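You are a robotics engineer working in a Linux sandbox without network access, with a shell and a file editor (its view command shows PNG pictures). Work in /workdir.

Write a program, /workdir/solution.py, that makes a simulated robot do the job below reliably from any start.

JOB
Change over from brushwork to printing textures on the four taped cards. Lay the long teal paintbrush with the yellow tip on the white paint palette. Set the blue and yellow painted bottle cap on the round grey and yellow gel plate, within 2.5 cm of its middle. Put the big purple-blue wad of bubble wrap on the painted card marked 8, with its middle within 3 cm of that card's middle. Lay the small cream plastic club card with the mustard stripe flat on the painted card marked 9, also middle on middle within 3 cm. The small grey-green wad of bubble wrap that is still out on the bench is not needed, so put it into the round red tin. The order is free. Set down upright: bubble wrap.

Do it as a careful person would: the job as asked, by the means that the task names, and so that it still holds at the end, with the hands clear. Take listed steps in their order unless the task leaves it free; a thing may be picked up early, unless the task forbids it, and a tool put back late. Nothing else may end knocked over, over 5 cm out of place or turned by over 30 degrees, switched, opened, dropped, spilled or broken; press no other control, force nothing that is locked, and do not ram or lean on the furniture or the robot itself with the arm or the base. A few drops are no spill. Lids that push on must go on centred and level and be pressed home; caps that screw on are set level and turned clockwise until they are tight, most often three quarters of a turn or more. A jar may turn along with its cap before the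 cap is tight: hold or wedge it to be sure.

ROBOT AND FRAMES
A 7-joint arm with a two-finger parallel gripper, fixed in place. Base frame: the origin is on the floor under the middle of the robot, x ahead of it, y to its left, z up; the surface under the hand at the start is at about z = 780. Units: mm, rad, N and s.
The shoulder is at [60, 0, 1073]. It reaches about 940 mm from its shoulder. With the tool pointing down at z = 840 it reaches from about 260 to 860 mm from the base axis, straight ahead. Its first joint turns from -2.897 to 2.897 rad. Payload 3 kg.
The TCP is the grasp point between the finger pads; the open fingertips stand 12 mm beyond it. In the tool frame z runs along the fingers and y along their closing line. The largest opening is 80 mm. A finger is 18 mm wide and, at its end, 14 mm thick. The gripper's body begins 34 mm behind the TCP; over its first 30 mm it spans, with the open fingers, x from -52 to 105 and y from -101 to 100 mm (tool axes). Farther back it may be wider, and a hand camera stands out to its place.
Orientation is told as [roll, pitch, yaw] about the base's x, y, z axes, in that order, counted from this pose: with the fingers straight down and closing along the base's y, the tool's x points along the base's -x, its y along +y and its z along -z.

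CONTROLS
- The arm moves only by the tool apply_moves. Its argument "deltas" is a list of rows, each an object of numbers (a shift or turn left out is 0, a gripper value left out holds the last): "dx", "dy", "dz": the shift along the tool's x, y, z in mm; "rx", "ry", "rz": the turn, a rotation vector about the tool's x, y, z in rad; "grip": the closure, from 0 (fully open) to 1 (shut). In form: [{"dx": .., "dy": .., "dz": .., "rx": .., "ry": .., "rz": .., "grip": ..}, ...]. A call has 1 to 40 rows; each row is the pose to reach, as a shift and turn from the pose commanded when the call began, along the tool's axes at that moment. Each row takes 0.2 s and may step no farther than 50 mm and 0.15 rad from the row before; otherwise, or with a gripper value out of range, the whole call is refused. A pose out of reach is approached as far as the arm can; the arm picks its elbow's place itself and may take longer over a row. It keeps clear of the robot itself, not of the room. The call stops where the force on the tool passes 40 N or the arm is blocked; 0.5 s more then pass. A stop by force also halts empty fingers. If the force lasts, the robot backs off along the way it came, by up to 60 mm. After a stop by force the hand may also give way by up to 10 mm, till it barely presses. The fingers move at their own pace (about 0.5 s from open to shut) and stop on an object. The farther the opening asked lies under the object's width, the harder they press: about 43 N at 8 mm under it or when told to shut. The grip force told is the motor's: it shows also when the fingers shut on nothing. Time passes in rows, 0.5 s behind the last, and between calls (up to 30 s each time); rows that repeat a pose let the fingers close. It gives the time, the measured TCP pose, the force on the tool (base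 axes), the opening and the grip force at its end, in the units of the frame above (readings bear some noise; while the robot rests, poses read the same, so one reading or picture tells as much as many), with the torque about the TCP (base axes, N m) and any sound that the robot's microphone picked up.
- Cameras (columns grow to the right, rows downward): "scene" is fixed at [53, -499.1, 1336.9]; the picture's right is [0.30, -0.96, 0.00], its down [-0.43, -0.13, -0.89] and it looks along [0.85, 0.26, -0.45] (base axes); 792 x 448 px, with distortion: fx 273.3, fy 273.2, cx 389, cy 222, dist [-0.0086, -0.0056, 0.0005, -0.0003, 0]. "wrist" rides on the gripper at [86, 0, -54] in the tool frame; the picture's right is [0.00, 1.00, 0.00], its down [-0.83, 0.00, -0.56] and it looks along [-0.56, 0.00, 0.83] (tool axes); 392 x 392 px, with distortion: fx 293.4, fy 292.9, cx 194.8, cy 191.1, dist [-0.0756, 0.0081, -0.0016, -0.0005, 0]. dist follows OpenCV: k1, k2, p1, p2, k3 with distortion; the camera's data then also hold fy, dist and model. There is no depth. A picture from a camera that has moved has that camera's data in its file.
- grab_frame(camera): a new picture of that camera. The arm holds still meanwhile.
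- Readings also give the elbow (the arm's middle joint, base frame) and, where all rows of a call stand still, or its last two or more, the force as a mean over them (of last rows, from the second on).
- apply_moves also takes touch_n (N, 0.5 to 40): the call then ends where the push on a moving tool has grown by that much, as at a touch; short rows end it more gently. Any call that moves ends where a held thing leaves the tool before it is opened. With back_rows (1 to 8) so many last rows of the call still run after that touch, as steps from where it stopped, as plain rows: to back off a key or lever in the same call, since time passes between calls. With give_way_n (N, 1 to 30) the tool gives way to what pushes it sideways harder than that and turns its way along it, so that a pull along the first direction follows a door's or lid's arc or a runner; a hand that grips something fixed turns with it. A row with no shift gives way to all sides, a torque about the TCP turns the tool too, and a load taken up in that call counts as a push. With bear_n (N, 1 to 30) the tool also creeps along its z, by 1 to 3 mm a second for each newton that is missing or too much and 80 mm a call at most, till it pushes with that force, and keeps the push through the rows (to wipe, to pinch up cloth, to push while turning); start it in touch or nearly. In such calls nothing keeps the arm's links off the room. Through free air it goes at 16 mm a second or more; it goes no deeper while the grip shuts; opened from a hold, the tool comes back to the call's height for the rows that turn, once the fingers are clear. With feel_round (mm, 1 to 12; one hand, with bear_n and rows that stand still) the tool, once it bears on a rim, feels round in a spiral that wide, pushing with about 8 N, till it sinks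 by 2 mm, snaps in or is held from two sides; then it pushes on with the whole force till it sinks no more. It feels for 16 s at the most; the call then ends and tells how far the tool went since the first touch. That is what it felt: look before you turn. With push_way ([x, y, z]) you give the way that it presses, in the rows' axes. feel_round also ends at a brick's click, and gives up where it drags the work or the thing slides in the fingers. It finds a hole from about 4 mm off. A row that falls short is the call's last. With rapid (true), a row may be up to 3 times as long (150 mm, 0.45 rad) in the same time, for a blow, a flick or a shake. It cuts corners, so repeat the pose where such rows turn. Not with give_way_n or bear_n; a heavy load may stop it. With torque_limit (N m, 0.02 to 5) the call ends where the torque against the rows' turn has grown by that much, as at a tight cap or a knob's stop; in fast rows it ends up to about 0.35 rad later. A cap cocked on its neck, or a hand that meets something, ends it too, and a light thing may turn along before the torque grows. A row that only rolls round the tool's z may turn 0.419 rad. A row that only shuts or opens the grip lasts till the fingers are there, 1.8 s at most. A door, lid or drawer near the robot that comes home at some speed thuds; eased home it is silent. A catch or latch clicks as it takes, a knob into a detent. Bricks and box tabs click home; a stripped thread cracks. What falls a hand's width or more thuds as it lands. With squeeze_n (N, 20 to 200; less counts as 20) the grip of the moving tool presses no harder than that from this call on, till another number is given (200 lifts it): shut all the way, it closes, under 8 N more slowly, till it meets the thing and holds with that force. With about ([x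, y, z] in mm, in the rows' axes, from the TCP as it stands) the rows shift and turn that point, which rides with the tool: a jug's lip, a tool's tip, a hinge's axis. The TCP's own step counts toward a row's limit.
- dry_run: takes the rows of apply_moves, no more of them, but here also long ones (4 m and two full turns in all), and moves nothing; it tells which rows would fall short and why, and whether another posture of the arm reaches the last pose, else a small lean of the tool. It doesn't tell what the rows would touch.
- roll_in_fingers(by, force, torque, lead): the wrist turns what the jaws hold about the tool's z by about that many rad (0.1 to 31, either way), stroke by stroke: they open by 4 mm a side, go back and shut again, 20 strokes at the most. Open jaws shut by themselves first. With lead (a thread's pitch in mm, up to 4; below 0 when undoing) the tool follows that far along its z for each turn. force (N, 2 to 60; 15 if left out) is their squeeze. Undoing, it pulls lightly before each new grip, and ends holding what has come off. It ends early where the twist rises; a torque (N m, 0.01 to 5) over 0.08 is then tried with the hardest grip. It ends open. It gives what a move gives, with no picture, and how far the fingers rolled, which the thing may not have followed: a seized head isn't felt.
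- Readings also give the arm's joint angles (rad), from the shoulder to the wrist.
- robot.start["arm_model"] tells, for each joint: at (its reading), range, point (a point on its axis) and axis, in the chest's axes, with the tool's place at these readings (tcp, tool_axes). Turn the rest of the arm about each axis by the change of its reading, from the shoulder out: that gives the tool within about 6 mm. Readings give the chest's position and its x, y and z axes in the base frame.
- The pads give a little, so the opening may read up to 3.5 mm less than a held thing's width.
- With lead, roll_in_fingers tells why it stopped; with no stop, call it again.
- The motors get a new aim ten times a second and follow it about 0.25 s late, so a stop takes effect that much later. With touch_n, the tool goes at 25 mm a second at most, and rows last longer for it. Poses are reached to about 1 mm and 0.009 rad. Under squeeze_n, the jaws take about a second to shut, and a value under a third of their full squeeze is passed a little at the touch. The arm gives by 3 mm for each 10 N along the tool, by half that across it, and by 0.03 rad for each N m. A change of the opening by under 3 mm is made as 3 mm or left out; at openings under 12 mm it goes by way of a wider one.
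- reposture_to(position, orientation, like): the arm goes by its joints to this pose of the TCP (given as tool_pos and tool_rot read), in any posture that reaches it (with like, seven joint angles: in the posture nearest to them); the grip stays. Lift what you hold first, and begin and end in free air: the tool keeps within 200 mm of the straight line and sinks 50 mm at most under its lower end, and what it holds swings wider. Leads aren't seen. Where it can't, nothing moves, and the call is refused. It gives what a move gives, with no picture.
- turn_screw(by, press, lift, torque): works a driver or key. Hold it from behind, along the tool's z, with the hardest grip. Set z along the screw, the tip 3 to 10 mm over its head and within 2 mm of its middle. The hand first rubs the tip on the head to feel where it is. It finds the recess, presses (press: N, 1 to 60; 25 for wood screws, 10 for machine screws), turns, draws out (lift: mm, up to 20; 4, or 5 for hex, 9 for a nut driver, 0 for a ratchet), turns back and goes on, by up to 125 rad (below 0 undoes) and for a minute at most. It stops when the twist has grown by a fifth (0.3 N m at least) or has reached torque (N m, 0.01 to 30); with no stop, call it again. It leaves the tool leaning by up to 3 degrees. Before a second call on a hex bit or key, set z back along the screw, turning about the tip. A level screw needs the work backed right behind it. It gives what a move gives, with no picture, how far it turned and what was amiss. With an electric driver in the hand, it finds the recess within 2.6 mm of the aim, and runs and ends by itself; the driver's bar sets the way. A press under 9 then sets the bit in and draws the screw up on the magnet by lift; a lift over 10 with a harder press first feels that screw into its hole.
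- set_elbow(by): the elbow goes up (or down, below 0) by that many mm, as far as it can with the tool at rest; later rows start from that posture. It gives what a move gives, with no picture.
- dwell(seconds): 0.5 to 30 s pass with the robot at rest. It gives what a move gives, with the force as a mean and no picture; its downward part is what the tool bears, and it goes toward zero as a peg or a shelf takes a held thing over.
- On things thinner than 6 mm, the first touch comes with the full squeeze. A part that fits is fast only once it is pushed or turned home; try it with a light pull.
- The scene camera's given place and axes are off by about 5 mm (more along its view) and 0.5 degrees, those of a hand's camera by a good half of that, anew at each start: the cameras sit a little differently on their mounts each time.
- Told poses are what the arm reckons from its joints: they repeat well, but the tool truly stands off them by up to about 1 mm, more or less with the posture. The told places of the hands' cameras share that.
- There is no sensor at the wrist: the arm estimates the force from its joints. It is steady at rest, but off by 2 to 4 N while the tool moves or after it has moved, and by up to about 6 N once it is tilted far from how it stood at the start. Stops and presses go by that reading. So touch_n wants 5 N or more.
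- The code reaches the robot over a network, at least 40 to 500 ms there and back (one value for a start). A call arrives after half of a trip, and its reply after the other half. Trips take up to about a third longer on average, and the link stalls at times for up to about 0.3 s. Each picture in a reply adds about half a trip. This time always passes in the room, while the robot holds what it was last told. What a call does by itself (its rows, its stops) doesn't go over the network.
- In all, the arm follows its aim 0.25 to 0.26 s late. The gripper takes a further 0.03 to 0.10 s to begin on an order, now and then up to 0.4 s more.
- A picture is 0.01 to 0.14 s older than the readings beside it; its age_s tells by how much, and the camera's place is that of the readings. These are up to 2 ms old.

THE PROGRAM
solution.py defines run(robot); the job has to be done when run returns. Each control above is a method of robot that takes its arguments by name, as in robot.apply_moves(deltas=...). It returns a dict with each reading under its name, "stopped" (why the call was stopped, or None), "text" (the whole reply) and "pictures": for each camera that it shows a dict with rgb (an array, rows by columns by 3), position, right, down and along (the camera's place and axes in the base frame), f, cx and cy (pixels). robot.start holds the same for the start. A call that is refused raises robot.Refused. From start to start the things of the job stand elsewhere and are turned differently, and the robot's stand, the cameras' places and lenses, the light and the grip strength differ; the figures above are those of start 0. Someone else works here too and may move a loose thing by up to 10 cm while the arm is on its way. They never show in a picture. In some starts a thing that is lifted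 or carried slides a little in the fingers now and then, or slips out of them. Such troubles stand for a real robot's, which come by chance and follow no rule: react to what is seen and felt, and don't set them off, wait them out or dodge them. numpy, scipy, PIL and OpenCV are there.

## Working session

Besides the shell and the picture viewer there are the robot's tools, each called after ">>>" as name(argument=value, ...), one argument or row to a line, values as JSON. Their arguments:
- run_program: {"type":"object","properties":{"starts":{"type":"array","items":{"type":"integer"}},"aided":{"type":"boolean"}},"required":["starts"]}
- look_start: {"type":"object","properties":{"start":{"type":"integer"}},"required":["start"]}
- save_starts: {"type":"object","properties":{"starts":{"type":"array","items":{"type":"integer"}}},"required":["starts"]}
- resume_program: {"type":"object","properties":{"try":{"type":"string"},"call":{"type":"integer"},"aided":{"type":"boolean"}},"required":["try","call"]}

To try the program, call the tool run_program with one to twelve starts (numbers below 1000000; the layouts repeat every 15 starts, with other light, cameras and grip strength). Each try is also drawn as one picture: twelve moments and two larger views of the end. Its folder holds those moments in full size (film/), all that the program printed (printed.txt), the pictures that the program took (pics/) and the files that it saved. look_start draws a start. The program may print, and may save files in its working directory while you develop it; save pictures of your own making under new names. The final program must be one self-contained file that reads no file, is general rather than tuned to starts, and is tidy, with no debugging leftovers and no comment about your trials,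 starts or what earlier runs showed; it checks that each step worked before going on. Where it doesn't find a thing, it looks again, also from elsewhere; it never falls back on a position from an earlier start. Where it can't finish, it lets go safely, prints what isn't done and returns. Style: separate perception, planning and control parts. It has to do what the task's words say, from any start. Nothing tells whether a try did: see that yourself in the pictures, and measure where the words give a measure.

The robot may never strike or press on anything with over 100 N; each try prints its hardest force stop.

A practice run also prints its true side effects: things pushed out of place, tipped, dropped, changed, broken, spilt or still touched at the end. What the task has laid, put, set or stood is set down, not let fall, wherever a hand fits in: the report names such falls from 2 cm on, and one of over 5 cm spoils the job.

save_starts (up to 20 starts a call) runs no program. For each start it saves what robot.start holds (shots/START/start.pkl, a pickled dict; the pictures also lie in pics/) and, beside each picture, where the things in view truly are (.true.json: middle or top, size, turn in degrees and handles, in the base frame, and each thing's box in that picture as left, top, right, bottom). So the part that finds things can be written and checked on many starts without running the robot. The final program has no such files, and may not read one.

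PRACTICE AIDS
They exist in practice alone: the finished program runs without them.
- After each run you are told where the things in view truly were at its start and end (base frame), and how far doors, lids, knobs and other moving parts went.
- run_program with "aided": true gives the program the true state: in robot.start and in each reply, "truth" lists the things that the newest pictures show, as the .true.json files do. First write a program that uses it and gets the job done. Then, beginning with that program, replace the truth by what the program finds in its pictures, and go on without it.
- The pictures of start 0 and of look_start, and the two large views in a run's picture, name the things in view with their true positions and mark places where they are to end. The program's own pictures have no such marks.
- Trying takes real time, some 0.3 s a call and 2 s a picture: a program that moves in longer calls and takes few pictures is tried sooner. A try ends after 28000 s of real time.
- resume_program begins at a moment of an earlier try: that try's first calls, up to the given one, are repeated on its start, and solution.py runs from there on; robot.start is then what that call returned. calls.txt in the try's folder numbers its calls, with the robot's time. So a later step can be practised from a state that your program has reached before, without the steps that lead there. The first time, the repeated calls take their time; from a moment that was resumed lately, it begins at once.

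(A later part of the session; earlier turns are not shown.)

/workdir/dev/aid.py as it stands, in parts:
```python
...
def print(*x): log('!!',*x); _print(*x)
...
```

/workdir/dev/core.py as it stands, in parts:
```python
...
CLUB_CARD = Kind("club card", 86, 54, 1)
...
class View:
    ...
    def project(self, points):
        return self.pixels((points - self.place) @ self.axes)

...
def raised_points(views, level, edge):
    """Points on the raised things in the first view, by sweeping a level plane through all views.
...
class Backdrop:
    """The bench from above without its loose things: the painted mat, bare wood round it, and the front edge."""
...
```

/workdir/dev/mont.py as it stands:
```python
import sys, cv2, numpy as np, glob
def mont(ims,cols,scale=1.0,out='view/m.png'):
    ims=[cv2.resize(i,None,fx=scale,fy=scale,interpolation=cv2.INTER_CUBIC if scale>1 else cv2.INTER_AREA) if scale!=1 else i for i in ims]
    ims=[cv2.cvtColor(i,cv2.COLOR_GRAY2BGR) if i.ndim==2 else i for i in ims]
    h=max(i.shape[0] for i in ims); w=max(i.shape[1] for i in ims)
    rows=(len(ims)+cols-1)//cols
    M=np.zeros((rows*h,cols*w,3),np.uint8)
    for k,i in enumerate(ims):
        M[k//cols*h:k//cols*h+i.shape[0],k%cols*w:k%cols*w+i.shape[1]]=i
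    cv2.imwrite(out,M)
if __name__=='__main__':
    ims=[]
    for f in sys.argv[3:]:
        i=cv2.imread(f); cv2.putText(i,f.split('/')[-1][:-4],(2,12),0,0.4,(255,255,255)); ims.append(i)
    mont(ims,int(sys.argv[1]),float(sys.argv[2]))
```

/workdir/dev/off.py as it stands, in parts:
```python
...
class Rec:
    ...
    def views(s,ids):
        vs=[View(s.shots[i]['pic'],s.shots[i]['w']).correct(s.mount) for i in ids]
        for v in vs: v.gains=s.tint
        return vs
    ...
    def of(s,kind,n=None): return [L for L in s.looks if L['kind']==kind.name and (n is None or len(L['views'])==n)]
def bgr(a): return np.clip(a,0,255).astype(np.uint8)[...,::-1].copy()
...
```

>>> run_program(
  starts=[65,73,71,72],
  aided=true,
)

```text
start 65: the program ran to its end; ended at 340 s after 194 calls; force stops 0; side effects: none; picture: runs/037_start65/film.png
truly, at the start (base frame, mm): round paintbrush middle [682.0, 92.0, 787.0], turned 75.0 degrees; paint palette middle [675.0, 246.0, 788.0], turned -89.0 degrees; large painted bottle cap middle [388.0, 75.0, 784.0], turned -82.0 degrees; round gel plate middle [824.0, 265.0, 784.0], turned -90.0 degrees; blue bubble wrap wad middle [428.0, 163.0, 823.0], turned -88.0 degrees; number 8 card top [825.0, 93.0, 782.0], turned -90.0 degrees; green bubble wrap wad middle [338.0, 375.0, 817.0], turned -140.0 degrees; red scrap tin middle [485.0, -193.0, 819.0], turned -166.0 degrees; plastic club card middle [367.0, 139.0, 797.0], turned -83.0 degrees; number 9 card top [728.0, -62.0, 782.0], turned -90.0 degrees; washi tape roll middle [380.0, 150.0, 788.0], turned -90.0 degrees; teal pliers middle [476.0, 71.0, 784.0], turned -109.0 degrees; pliers handle middle [493.0, 86.0, 784.0], turned to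 4.3 degrees (shut 0.0, open 40.0); black marker middle [553.0, 302.0, 788.0], turned -137.0 degrees; purple stencil middle [437.0, -219.0, 845.0], turned -149.0 degrees; bottom tape strip middle [688.0, 13.0, 783.0], turned -90.0 degrees
truly, at the end (base frame, mm): round paintbrush middle [682.0, 92.0, 786.0], turned 75.0 degrees; paint palette middle [675.0, 246.0, 788.0], turned -89.0 degrees; large painted bottle cap middle [423.0, -60.0, 784.0], turned -169.0 degrees; round gel plate middle [824.0, 265.0, 784.0], turned -90.0 degrees; blue bubble wrap wad middle [826.0, 95.0, 825.0], turned -87.0 degrees; number 8 card top [825.0, 93.0, 782.0], turned -90.0 degrees; green bubble wrap wad middle [491.0, -171.0, 821.0], turned 138.0 degrees; red scrap tin middle [485.0, -193.0, 819.0], turned -166.0 degrees; plastic club card middle [726.0, -59.0, 783.0], turned 90.0 degrees; number 9 card top [728.0, -62.0, 782.0], turned -90.0 degrees; water mister pump middle [836.0, -209.0, 915.0], slid to -0.0 (shut 0.0, open 6.0); water mister middle [836.0, -209.0, 842.0], turned 110.0 degrees; centre tape strip middle [776.0, 12.0, 782.0], turned -90.0 degrees; right tape strip middle [790.0, -134.0, 782.0], turned -90.0 degrees; painted card sheet middle [771.0, 6.0, 782.0], turned -90.0 degrees; middle tape strip middle [799.0, 16.0, 782.0], turned -90.0 degrees
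truly, parts that move: pliers handle turns from 0 (shut) to 40 (open) degrees: 4.3 at the start, 4.3 to 4.3 on the way, 4.3 at the end; punch button slides from 0 (shut) to 4 (open) mm: -0 at the start, -0 to -0 on the way, -0 at the end; water mister pump slides from 0 (shut) to 6 (open) mm: -0 at the start, -0 to -0 on the way, -0 at the end

start 73: the program ran to its end; ended at 907 s after 511 calls; force stops 1, the hardest at 40 N; side effects: none; picture: runs/037_start73/film.png
truly, at the start (base frame, mm): round paintbrush middle [632.0, 92.0, 787.0], turned 75.0 degrees; paint palette middle [625.0, 247.0, 788.0], turned -89.0 degrees; large painted bottle cap middle [358.0, 426.0, 784.0], turned -177.0 degrees; round gel plate middle [774.0, 265.0, 784.0], turned -90.0 degrees; blue bubble wrap wad middle [404.0, -13.0, 823.0], turned 138.0 degrees; number 8 card top [775.0, 93.0, 782.0], turned -90.0 degrees; green bubble wrap wad middle [217.0, 268.0, 817.0], turned 114.0 degrees; red scrap tin middle [380.0, -201.0, 819.0], turned -120.0 degrees; plastic club card middle [330.0, 137.0, 797.0], turned -90.0 degrees; number 9 card top [678.0, -62.0, 782.0], turned -90.0 degrees; purple stencil middle [366.0, -253.0, 845.0], turned -103.0 degrees; grey bubble wrap wad middle [419.0, -218.0, 821.0], turned -114.0 degrees; wet wipes pack middle [617.0, -411.0, 788.0], turned -84.0 degrees; teal pliers middle [421.0, 67.0, 784.0], turned -105.0 degrees; pliers handle middle [437.0, 82.0, 784.0], turned to 4.4 degrees (shut 0.0, open 40.0); water mister pump middle [786.0, -209.0, 915.0], slid to -0.0 (shut 0.0, open 6.0)
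truly, at the end (base frame, mm): round paintbrush middle [632.0, 92.0, 787.0], turned 75.0 degrees; paint palette middle [625.0, 247.0, 788.0], turned -89.0 degrees; large painted bottle cap middle [358.0, 426.0, 784.0], turned -177.0 degrees; round gel plate middle [774.0, 265.0, 784.0], turned -90.0 degrees; blue bubble wrap wad middle [779.0, 93.0, 825.0], turned -85.0 degrees; number 8 card top [775.0, 93.0, 782.0], turned -90.0 degrees; green bubble wrap wad middle [369.0, -179.0, 821.0], turned 114.0 degrees; red scrap tin middle [380.0, -201.0, 819.0], turned -120.0 degrees; plastic club card middle [264.0, 114.0, 781.0], turned -86.0 degrees; number 9 card top [678.0, -62.0, 782.0], turned -90.0 degrees; water mister pump middle [786.0, -209.0, 915.0], slid to -0.0 (shut 0.0, open 6.0); water mister middle [786.0, -209.0, 842.0], turned 110.0 degrees; front art card middle [951.0, -172.0, 846.0], turned to 0.0 degrees (shut 0.0, open -138.0); right tape strip middle [740.0, -134.0, 782.0], turned -90.0 degrees; wooden spool middle [844.0, -218.0, 799.0], turned 25.0 degrees; wooden spool middle [885.0, -189.0, 799.0], turned 49.0 degrees
truly, parts that move: pliers handle turns from 0 (shut) to 40 (open) degrees: 4.4 at the start, 4.4 to 4.4 on the way, 4.4 at the end; water mister pump slides from 0 (shut) to 6 (open) mm: -0 at the start, -0 to -0 on the way, -0 at the end; punch button slides from 0 (shut) to 4 (open) mm: -0 at the start, -0 to -0 on the way, -0 at the end; front art card turns from 0 (shut) to -138 (open) degrees: 0 at the start, 0 to 0 on the way, 0 at the end; brayer roller turns from 0 (shut) to 360 (open) degrees: -0.1 at the start, -0.1 to -0.1 on the way, -0.1 at the end; date stamp handle slides from 0 (shut) to 12 (open) mm: -0 at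 the start, -0 to -0 on the way, -0 at the end

start 71: the program ran to its end; ended at 1477 s after 757 calls; force stops 0; side effects: none; picture: runs/037_start71/film.png
truly, at the start (base frame, mm): round paintbrush middle [682.0, 192.0, 787.0], turned 75.0 degrees; paint palette middle [675.0, 346.0, 788.0], turned -89.0 degrees; large painted bottle cap middle [378.0, 128.0, 784.0], turned 141.0 degrees; round gel plate middle [824.0, 365.0, 784.0], turned -90.0 degrees; blue bubble wrap wad middle [509.0, 274.0, 823.0], turned 21.0 degrees; number 8 card top [825.0, 193.0, 782.0], turned -90.0 degrees; green bubble wrap wad middle [260.0, 417.0, 817.0], turned -171.0 degrees; red scrap tin middle [379.0, -170.0, 819.0], turned -148.0 degrees; plastic club card middle [380.0, 237.0, 797.0], turned -90.0 degrees; number 9 card top [728.0, 38.0, 782.0], turned -90.0 degrees; purple stencil middle [342.0, -210.0, 845.0], turned -131.0 degrees; grey bubble wrap wad middle [405.0, -203.0, 821.0], turned -142.0 degrees; teal pliers middle [471.0, 167.0, 784.0], turned -105.0 degrees; pliers handle middle [487.0, 182.0, 784.0], turned to 4.4 degrees (shut 0.0, open 40.0); water mister pump middle [836.0, -109.0, 915.0], slid to -0.0 (shut 0.0, open 6.0); bottom tape strip middle [688.0, 113.0, 783.0], turned -90.0 degrees
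truly, at the end (base frame, mm): round paintbrush middle [673.0, 347.0, 798.0], turned 1.0 degrees; paint palette middle [675.0, 346.0, 788.0], turned -89.0 degrees; large painted bottle cap middle [378.0, 128.0, 784.0], turned 141.0 degrees; round gel plate middle [824.0, 365.0, 784.0], turned -90.0 degrees; blue bubble wrap wad middle [827.0, 194.0, 825.0], turned 11.0 degrees; number 8 card top [825.0, 193.0, 782.0], turned -90.0 degrees; green bubble wrap wad middle [376.0, -158.0, 821.0], turned 35.0 degrees; red scrap tin middle [379.0, -170.0, 819.0], turned -148.0 degrees; plastic club card middle [265.0, 386.0, 781.0], turned 0.0 degrees; number 9 card top [728.0, 38.0, 782.0], turned -90.0 degrees; water mister pump middle [836.0, -109.0, 915.0], slid to -0.0 (shut 0.0, open 6.0); bottom tape strip middle [688.0, 113.0, 783.0], turned -90.0 degrees; centre tape strip middle [776.0, 112.0, 782.0], turned -90.0 degrees; painted card sheet middle [771.0, 106.0, 782.0], turned -90.0 degrees; middle tape strip middle [799.0, 116.0, 782.0], turned -90.0 degrees; craft mat middle [782.0, 119.0, 781.0], turned -90.0 degrees
truly, parts that move: pliers handle turns from 0 (shut) to 40 (open) degrees: 4.4 at the start, 4.4 to 4.4 on the way, 4.4 at the end; water mister pump slides from 0 (shut) to 6 (open) mm: -0 at the start, -0 to -0 on the way, -0 at the end; punch button slides from 0 (shut) to 4 (open) mm: -0 at the start, -0 to -0 on the way, -0 at the end

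start 72: the program ran to its end; ended at 1584 s after 827 calls; force stops 0; side effects: teal pliers was pushed out of place; picture: runs/037_start72/film.png
truly, at the start (base frame, mm): round paintbrush middle [682.0, 92.0, 787.0], turned 75.0 degrees; paint palette middle [675.0, 246.0, 788.0], turned -89.0 degrees; large painted bottle cap middle [327.0, 222.0, 784.0], turned 148.0 degrees; round gel plate middle [824.0, 265.0, 784.0], turned -90.0 degrees; blue bubble wrap wad middle [524.0, 143.0, 823.0], turned 158.0 degrees; number 8 card top [825.0, 93.0, 782.0], turned -90.0 degrees; green bubble wrap wad middle [303.0, 430.0, 817.0], turned 130.0 degrees; red scrap tin middle [425.0, -84.0, 819.0], turned -118.0 degrees; plastic club card middle [380.0, 137.0, 797.0], turned -90.0 degrees; number 9 card top [728.0, -62.0, 782.0], turned -90.0 degrees; purple stencil middle [413.0, -137.0, 845.0], turned -101.0 degrees; grey bubble wrap wad middle [464.0, -100.0, 821.0], turned -112.0 degrees; teal pliers middle [471.0, 67.0, 784.0], turned -105.0 degrees; pliers handle middle [487.0, 82.0, 784.0], turned to 4.4 degrees (shut 0.0, open 40.0); bottom tape strip middle [688.0, 13.0, 783.0], turned -90.0 degrees; water mister pump middle [836.0, -209.0, 915.0], slid to -0.0 (shut 0.0, open 6.0)
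truly, at the end (base frame, mm): round paintbrush middle [675.0, 250.0, 797.0], turned 2.0 degrees; paint palette middle [677.0, 251.0, 788.0], turned -88.0 degrees; large painted bottle cap middle [327.0, 222.0, 784.0], turned 148.0 degrees; round gel plate middle [824.0, 265.0, 784.0], turned -90.0 degrees; blue bubble wrap wad middle [833.0, 95.0, 825.0], turned 177.0 degrees; number 8 card top [825.0, 93.0, 782.0], turned -90.0 degrees; green bubble wrap wad middle [413.0, -64.0, 821.0], turned 43.0 degrees; red scrap tin middle [425.0, -84.0, 819.0], turned -118.0 degrees; plastic club card middle [246.0, 450.0, 781.0], turned 120.0 degrees; number 9 card top [728.0, -62.0, 782.0], turned -90.0 degrees; washi tape roll middle [380.0, 150.0, 788.0], turned -90.0 degrees; black marker middle [553.0, 302.0, 788.0], turned -137.0 degrees; black ink pad lid middle [594.0, 476.0, 794.0], turned -138.0 degrees; ochre paint tube cap middle [613.0, 360.0, 799.0], turned 118.0 degrees; white paper scrap middle [604.0, 404.0, 780.0], its own corners [[570.0, 408.0, 780.0], [578.0, 344.0, 780.0], [633.0, 420.0, 780.0], [633.0, 447.0, 780.0]], 100% lying open; black ink pad middle [594.0, 476.0, 787.0], turned -138.0 degrees
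truly, parts that move: pliers handle turns from 0 (shut) to 40 (open) degrees: 4.4 at the start, 4.4 to 4.5 on the way, 4.5 at the end; water mister pump slides from 0 (shut) to 6 (open) mm: -0 at the start, -0 to -0 on the way, -0 at the end; punch button slides from 0 (shut) to 4 (open) mm: -0 at the start, -0 to -0 on the way, -0 at the end
```

```bash
cd /workdir; for s in 65 73 71 72; do echo "#### $s"; awk '/== club card/{n++} n>=1' runs/037_start$s/log.txt | grep "plastic\|teal\|!!\|washi\|large\|options\|plan\|==\|craft\|painted\|limit\|squeeze" | sed 's/ was .*//' | cut -c1-150 | head -48; done
```

```text
#### 65
== club card cpu 70
  options 3 30
  plan [364. 168. 805.] [  28.    0. -173.] safety 1.00 cost 0.11
  plan [728. -81. 845.] [40.  0.  0.] safety 1.00 cost 0.00
      * plastic[368.0, 123.0, 797.0] y-83.0 t0
      * plastic[369.0, 121.0, 797.0] y-83.0 t2
166 apply [365.7, 157.5, 805.1] [ 0.5   0.   -3.03] F [0.5, -0.5, 5.8] w 16.2 18.3 {'squeeze_n': 20}  
      * large[392.0, 64.0, 784.0] y-80.0 t0
      * plastic[372.0, 93.0, 825.0] y-80.0 t57
      * large[392.0, 65.0, 784.0] y-81.0 t0
      * plastic[371.0, 97.0, 824.0] y-79.0 t56
      * large[406.0, 38.0, 784.0] y-87.0 t0
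      * plastic[376.0, 77.0, 811.0] y-74.0 t46
      * large[423.0, -60.0, 784.0] y-169.0 t0
      * plastic[376.0, 74.0, 814.0] y-76.0 t48
171 apply [370.3, 107.3, 854.3] [ 0.48 -0.   -3.02] F [-1.0, 1.0, 1.0] w 0.5 29.3 {'squeeze_n': 20}  
      * plastic[375.0, 83.0, 867.0] y-73.0 t63
      * plastic[375.0, 84.0, 986.0] y-73.0 t63
      * plastic[727.0, -48.0, 992.0] y98.0 t50
      * plastic[727.0, -47.0, 890.0] y97.0 t50
      * plastic[728.0, -47.0, 815.0] y97.0 t47
      * plastic[727.0, -50.0, 810.0] y93.0 t39
      * plastic[726.0, -59.0, 783.0] y90.0 t1
!! card: None
!! club card [726.0, -59.0, 783.0] 90.0 1
#### 73
== club card cpu 75
      * washi[330.0, 128.0, 788.0] y-90.0 t0
      * plastic[332.0, 77.0, 791.0] y-89.0 t13
      * washi[332.0, 123.0, 788.0] y-92.0 t0
185 apply [334.5, 7.8, 794.6] [ 0.   -0.28 -2.44] F [3.1, -0.2, 0.5] w 15.6 0.1 {'bear_n': 8} stopped in row 12: the force on the tool passed its limi
!! club card: the arm
== club card cpu 87
      * plastic[333.0, 37.0, 781.0] y-92.0 t0
      * washi[338.0, 103.0, 788.0] y-95.0 t0
      * plastic[258.0, 44.0, 781.0] y-54.0 t0
      * washi[336.0, 106.0, 788.0] y-101.0 t0
      * plastic[264.0, 114.0, 781.0] y-86.0 t0
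!! club card: the club card
== club card cpu 174
!! club card: the club card
!! card: the club card
!! club card [264.0, 114.0, 781.0] -86.0 0
#### 71
== club card cpu 96
      * plastic[645.0, 89.0, 783.0] y-103.0 t179
      * plastic[639.0, 82.0, 783.0] y-106.0 t179
      * plastic[633.0, 75.0, 782.0] y-109.0 t179
      * plastic[624.0, 70.0, 782.0] y-112.0 t180
      * plastic[614.0, 68.0, 782.0] y-117.0 t178
      * plastic[603.0, 64.0, 782.0] y-122.0 t179
      * plastic[589.0, 64.0, 782.0] y-128.0 t179
      * plastic[525.0, 51.0, 781.0] y-151.0 t180
      * plastic[460.0, 50.0, 781.0] y-171.0 t180
      * plastic[395.0, 49.0, 781.0] y-179.0 t180
      * plastic[332.0, 77.0, 781.0] y165.0 t180
      * plastic[301.0, 136.0, 781.0] y137.0 t180
      * plastic[297.0, 198.0, 781.0] y113.0 t180
      * plastic[305.0, 259.0, 781.0] y92.0 t180
      * plastic[332.0, 316.0, 781.0] y72.0 t180
      * plastic[341.0, 374.0, 781.0] y81.0 t180
      * plastic[389.0, 375.0, 781.0] y53.0 t180
      * plastic[344.0, 387.0, 781.0] y29.0 t180
      * plastic[259.0, 388.0, 781.0] y8.0 t180
      * plastic[245.0, 388.0, 781.0] y1.0 t180
!! club card: it could not be brought to lie so that it can be taken
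== club card cpu 348
  options 2 38
  plan [271. 388. 805.] [-28.   0.  91.] safety 1.00 cost 0.00
  plan [726.  21. 844.] [40.  0.  0.] safety 1.00 cost 0.00
!! club card: the club card is no longer seen where it stood
== club card cpu 363
  options 1 37
  plan [271. 388. 805.] [ 28.   0. -89.] safety 1.00 cost 0.00
  plan [727.  59. 844.] [-40.   0.   0.] safety 0.84 cost 0.00
      * plastic[247.0, 387.0, 781.0] y1.0 t180
      * plastic[252.0, 387.0, 781.0] y1.0 t180
743 apply [209.3, 387.2, 789.4] [ 0.49  0.   -1.56] F [-0.9, 1.7, 5.3] w 8.6 20.8 {'squeeze_n': 20}  
      * plastic[265.0, 386.0, 781.0] y0.0 t180
748 apply [257.1, 387.5, 854.0] [ 0.49 -0.   -1.55] F [-0.3, 0.4, 1.6] w 0.0 6.3 {'squeeze_n': 20}  
!! club card: there
!! card: there
!! club card [265.0, 386.0, 781.0] 0.0 180
#### 72
== club card cpu 96
      * plastic[646.0, 45.0, 783.0] y-122.0 t179
      * plastic[639.0, 37.0, 783.0] y-128.0 t179
      * plastic[629.0, 32.0, 782.0] y-133.0 t179
      * plastic[614.0, 30.0, 782.0] y-139.0 t179
      * plastic[601.0, 26.0, 782.0] y-147.0 t179
      * plastic[585.0, 25.0, 782.0] y-155.0 t179
      * plastic[570.0, 93.0, 781.0] y-146.0 t179
      * teal[469.0, 72.0, 784.0] y-93.0 t91
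      * plastic[534.0, 150.0, 781.0] y-151.0 t180
      * teal[454.0, 92.0, 784.0] y-66.0 t91
      * plastic[483.0, 202.0, 781.0] y-179.0 t180
      * teal[447.0, 96.0, 784.0] y-33.0 t91
      * plastic[433.0, 251.0, 781.0] y149.0 t180
      * plastic[385.0, 299.0, 781.0] y139.0 t180
      * plastic[347.0, 352.0, 781.0] y129.0 t180
      * plastic[340.0, 389.0, 781.0] y112.0 t180
      * plastic[386.0, 389.0, 781.0] y137.0 t180
      * plastic[343.0, 398.0, 781.0] y158.0 t180
      * plastic[250.0, 399.0, 781.0] y177.0 t180
  options 0 38
!! club card: there is no room for the hand
== club card cpu 306
  options 1 38
  plan [277. 396. 805.] [ 28.   0. -93.] safety 0.82 cost 0.00
  plan [727. -44. 844.] [-40.   0.  -0.] safety 1.00 cost 0.00
      * plastic[252.0, 399.0, 781.0] y177.0 t179
650 apply [216.0, 399.8, 788.5] [ 0.5  -0.   -1.63] F [0.3, 0.9, 4.7] w 17.6 17.8 {'squeeze_n': 20}  
      * plastic[275.0, 397.0, 821.0] y178.0 t118
      * plastic[275.0, 397.0, 818.0] y178.0 t118
      * plastic[273.0, 397.0, 817.0] y177.0 t122
      * plastic[276.0, 397.0, 818.0] y177.0 t118
      * plastic[281.0, 397.0, 820.0] y177.0 t118
655 apply [263.6, 396.7, 853.2] [ 0.48  0.   -1.62] F [-0.1, 2.4, 0.2] w 0.3 40.4 {'squeeze_n': 20}  
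      * plastic[281.0, 396.0, 880.0] y178.0 t118
      * plastic[281.0, 397.0, 998.0] y178.0 t118
      * plastic[355.0, 327.0, 784.0] y-74.0 t176
      * plastic[355.0, 327.0, 781.0] y-74.0 t180
!! club card: it slipped out of the fingers
== club card cpu 322
      * plastic[339.0, 384.0, 781.0] y-75.0 t180
      * plastic[388.0, 385.0, 781.0] y-49.0 t180
      * plastic[342.0, 388.0, 781.0] y-27.0 t180
      * plastic[249.0, 391.0, 781.0] y-6.0 t180
  options 1 38
  plan [276. 386. 805.] [ 28.   0. -95.] safety 0.45 cost 0.00
  plan [727. -44. 844.] [-40.   0.   0.] safety 1.00 cost 0.00
      * plastic[248.0, 390.0, 782.0] y-5.0 t176
```

```bash
cd /workdir; grep "find club\|!!" runs/037_start73/log.txt | tail -16 | cut -c1-140; tail -22 runs/037_start72/log.txt | cut -c1-150; cat > dev/v12.py <<'E'
exec(open('dev/off.py').read())
ims=[]
r=Rec('runs/037_start73'); Ls=r.of(CLUB_CARD,5); L=[L for L in Ls if not L['thing']][0]
for k in L['views'][:3]: ims.append(bgr(r.views([k])[0].raw))
r=Rec('runs/037_start72'); bd=Backdrop(r.look(r.looks[0]))
for L in [L for L in r.of(CLUB_CARD,5) if L['thing'] and L['thing'][0][0]<260][:3]:
    look=r.look(L); P=raised_points(look.views,r.level,bd.edge); P=P[(P[:,0]<360)&(P[:,1]>260)]; print(L['thing'],len(P)); print(P[::max(1,len(P)//6)])
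    im=bgr(look.views[0].raw)
    for p in look.views[0].project(P).astype(int): cv2.circle(im,tuple(map(int,p)),1,(0,0,255))
    ims.append(im)
mont(ims,3,1.1)
E
python3 dev/v12.py
```

```text
  find club card 5 m1.60 r-3.83 [332.1  38.2 779.9] -92  true [333.  37. 780.] -92 err 1.5 t1.6
  find club card 5 m1.22 r0.00 [257.4  44.8 776.1] -54  true [258.  44. 780.] -54 err 1.0 t5.4
  find club card 5 m0.71 r-3.29 None true [264. 114. 780.] -86  t4.6
  find club card 13 m1.07 r0.03 [263.7 117.  785. ] -86  true [264. 114. 780.] -86 err 3.0 t12.0
  find club card 5 m0.70 r-3.49 None true [264. 114. 780.] -86  t4.9
  find club card 13 m0.36 r0.00 None true [264. 114. 780.] -86  t9.5
  find club card 13 m1.08 r0.34 [262.7 117.7 785. ] -86  true [264. 114. 780.] -86 err 3.9 t10.8
  find club card 5 m0.69 r-3.79 None true [264. 114. 780.] -86  t4.2
!! club card: the club card was not found
  find club card 13 m0.00 r-0.11 None true [264. 114. 780.] -86  t8.6
  find club card 13 m0.00 r0.00 None true [264. 114. 780.] -86  t9.0
  find club card 13 m0.00 r0.00 None true [264. 114. 780.] -86  t8.8
  find club card 13 m-0.10 r-3.42 None true [264. 114. 780.] -86  t8.6
!! club card: the club card was not found
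!! card: the club card was not found
!! club card [264.0, 114.0, 781.0] -86.0 0
816 apply [214.3, 392.5, 786.8] [ 0.49 -0.   -1.67] F [-0.9, 0.4, 0.6] w 21.6 0.1   
817 apply [214.1, 392.3, 788.1] [ 0.5   0.   -1.67] F [1.1, 0.6, 4.0] w 14.6 18.8 {'squeeze_n': 20}  
      * plastic[275.0, 388.0, 821.0] y-6.0 t118 was [252.0, 390.0, 781.0]
818 apply [253.9, 388.6, 862.6] [ 0.48 -0.   -1.67] F [0.5, 0.7, -0.7] w 0.3 41.1   
      * plastic[275.0, 388.0, 818.0] y-6.0 t118 was [275.0, 388.0, 821.0]
819 apply [253.8, 388.2, 859.5] [ 0.48 -0.   -1.67] F [1.6, 0.7, 0.7] w 0.3 41.3   
      * plastic[273.0, 388.0, 817.0] y-5.0 t121 was [275.0, 388.0, 818.0]
820 apply [253.9, 388.2, 859.5] [ 0.48 -0.   -1.67] F [1.4, 0.7, 0.7] w 12.3 0.2   
      * plastic[277.0, 387.0, 818.0] y-5.0 t119 was [273.0, 388.0, 817.0]
821 apply [263.6, 387.0, 853.9] [ 0.48 -0.   -1.67] F [0.4, 1.2, 1.4] w 12.3 0.1   
      * plastic[281.0, 387.0, 820.0] y-6.0 t117 was [277.0, 387.0, 818.0]
822 apply [263.5, 387.0, 853.9] [ 0.48 -0.   -1.67] F [0.5, 1.2, 1.5] w 0.3 41.3 {'squeeze_n': 20}  
      * plastic[281.0, 386.0, 880.0] y-6.0 t117 was [281.0, 387.0, 820.0]
823 apply [263.2, 386.5, 914.4] [ 0.48 -0.   -1.67] F [1.2, 0.1, -1.7] w 0.3 41.3   
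      * plastic[281.0, 386.0, 997.0] y-5.0 t117 was [281.0, 386.0, 880.0]
      * plastic[246.0, 450.0, 783.0] y120.0 t1 was [281.0, 386.0, 997.0]
825 repos [327.9, 379.2, 1036.6] [ 0.37 -0.01 -2.13] F [3.5, -1.0, -3.0] w 0.0 31.8  the held thing left the tool; the commanded pose is now the  ['he
      * plastic[246.0, 450.0, 781.0] y120.0 t0 was [246.0, 450.0, 783.0]
!! club card: it slipped out of the fingers
!! card: it slipped out of the fingers
!! club card [246.0, 450.0, 781.0] 120.0 0
end cpu 382
(array([249.21, 397.33, 776.55]), np.float64(3.0929283139061807), False) 164
[[222.45 485.07 915.82]
 [225.83 488.58 912.82]
 [224.86 322.77 960.82]
 [226.7  321.29 975.82]
 [222.44 298.24 882.82]
 [223.34 294.68 879.82]
 [224.83 289.86 879.82]]
(array([249.28, 397.46, 777.64]), np.float64(3.091961731440833), False) 0
[]
(array([248.16, 388.83, 777.32]), np.float64(6.187800589555514), False) 54
[[223.4  298.08 891.82]
 [223.14 294.11 891.82]
 [222.53 292.04 891.82]
 [219.12 297.41 888.82]
 [218.65 297.22 891.82]
 [218.04 295.15 891.82]]
```

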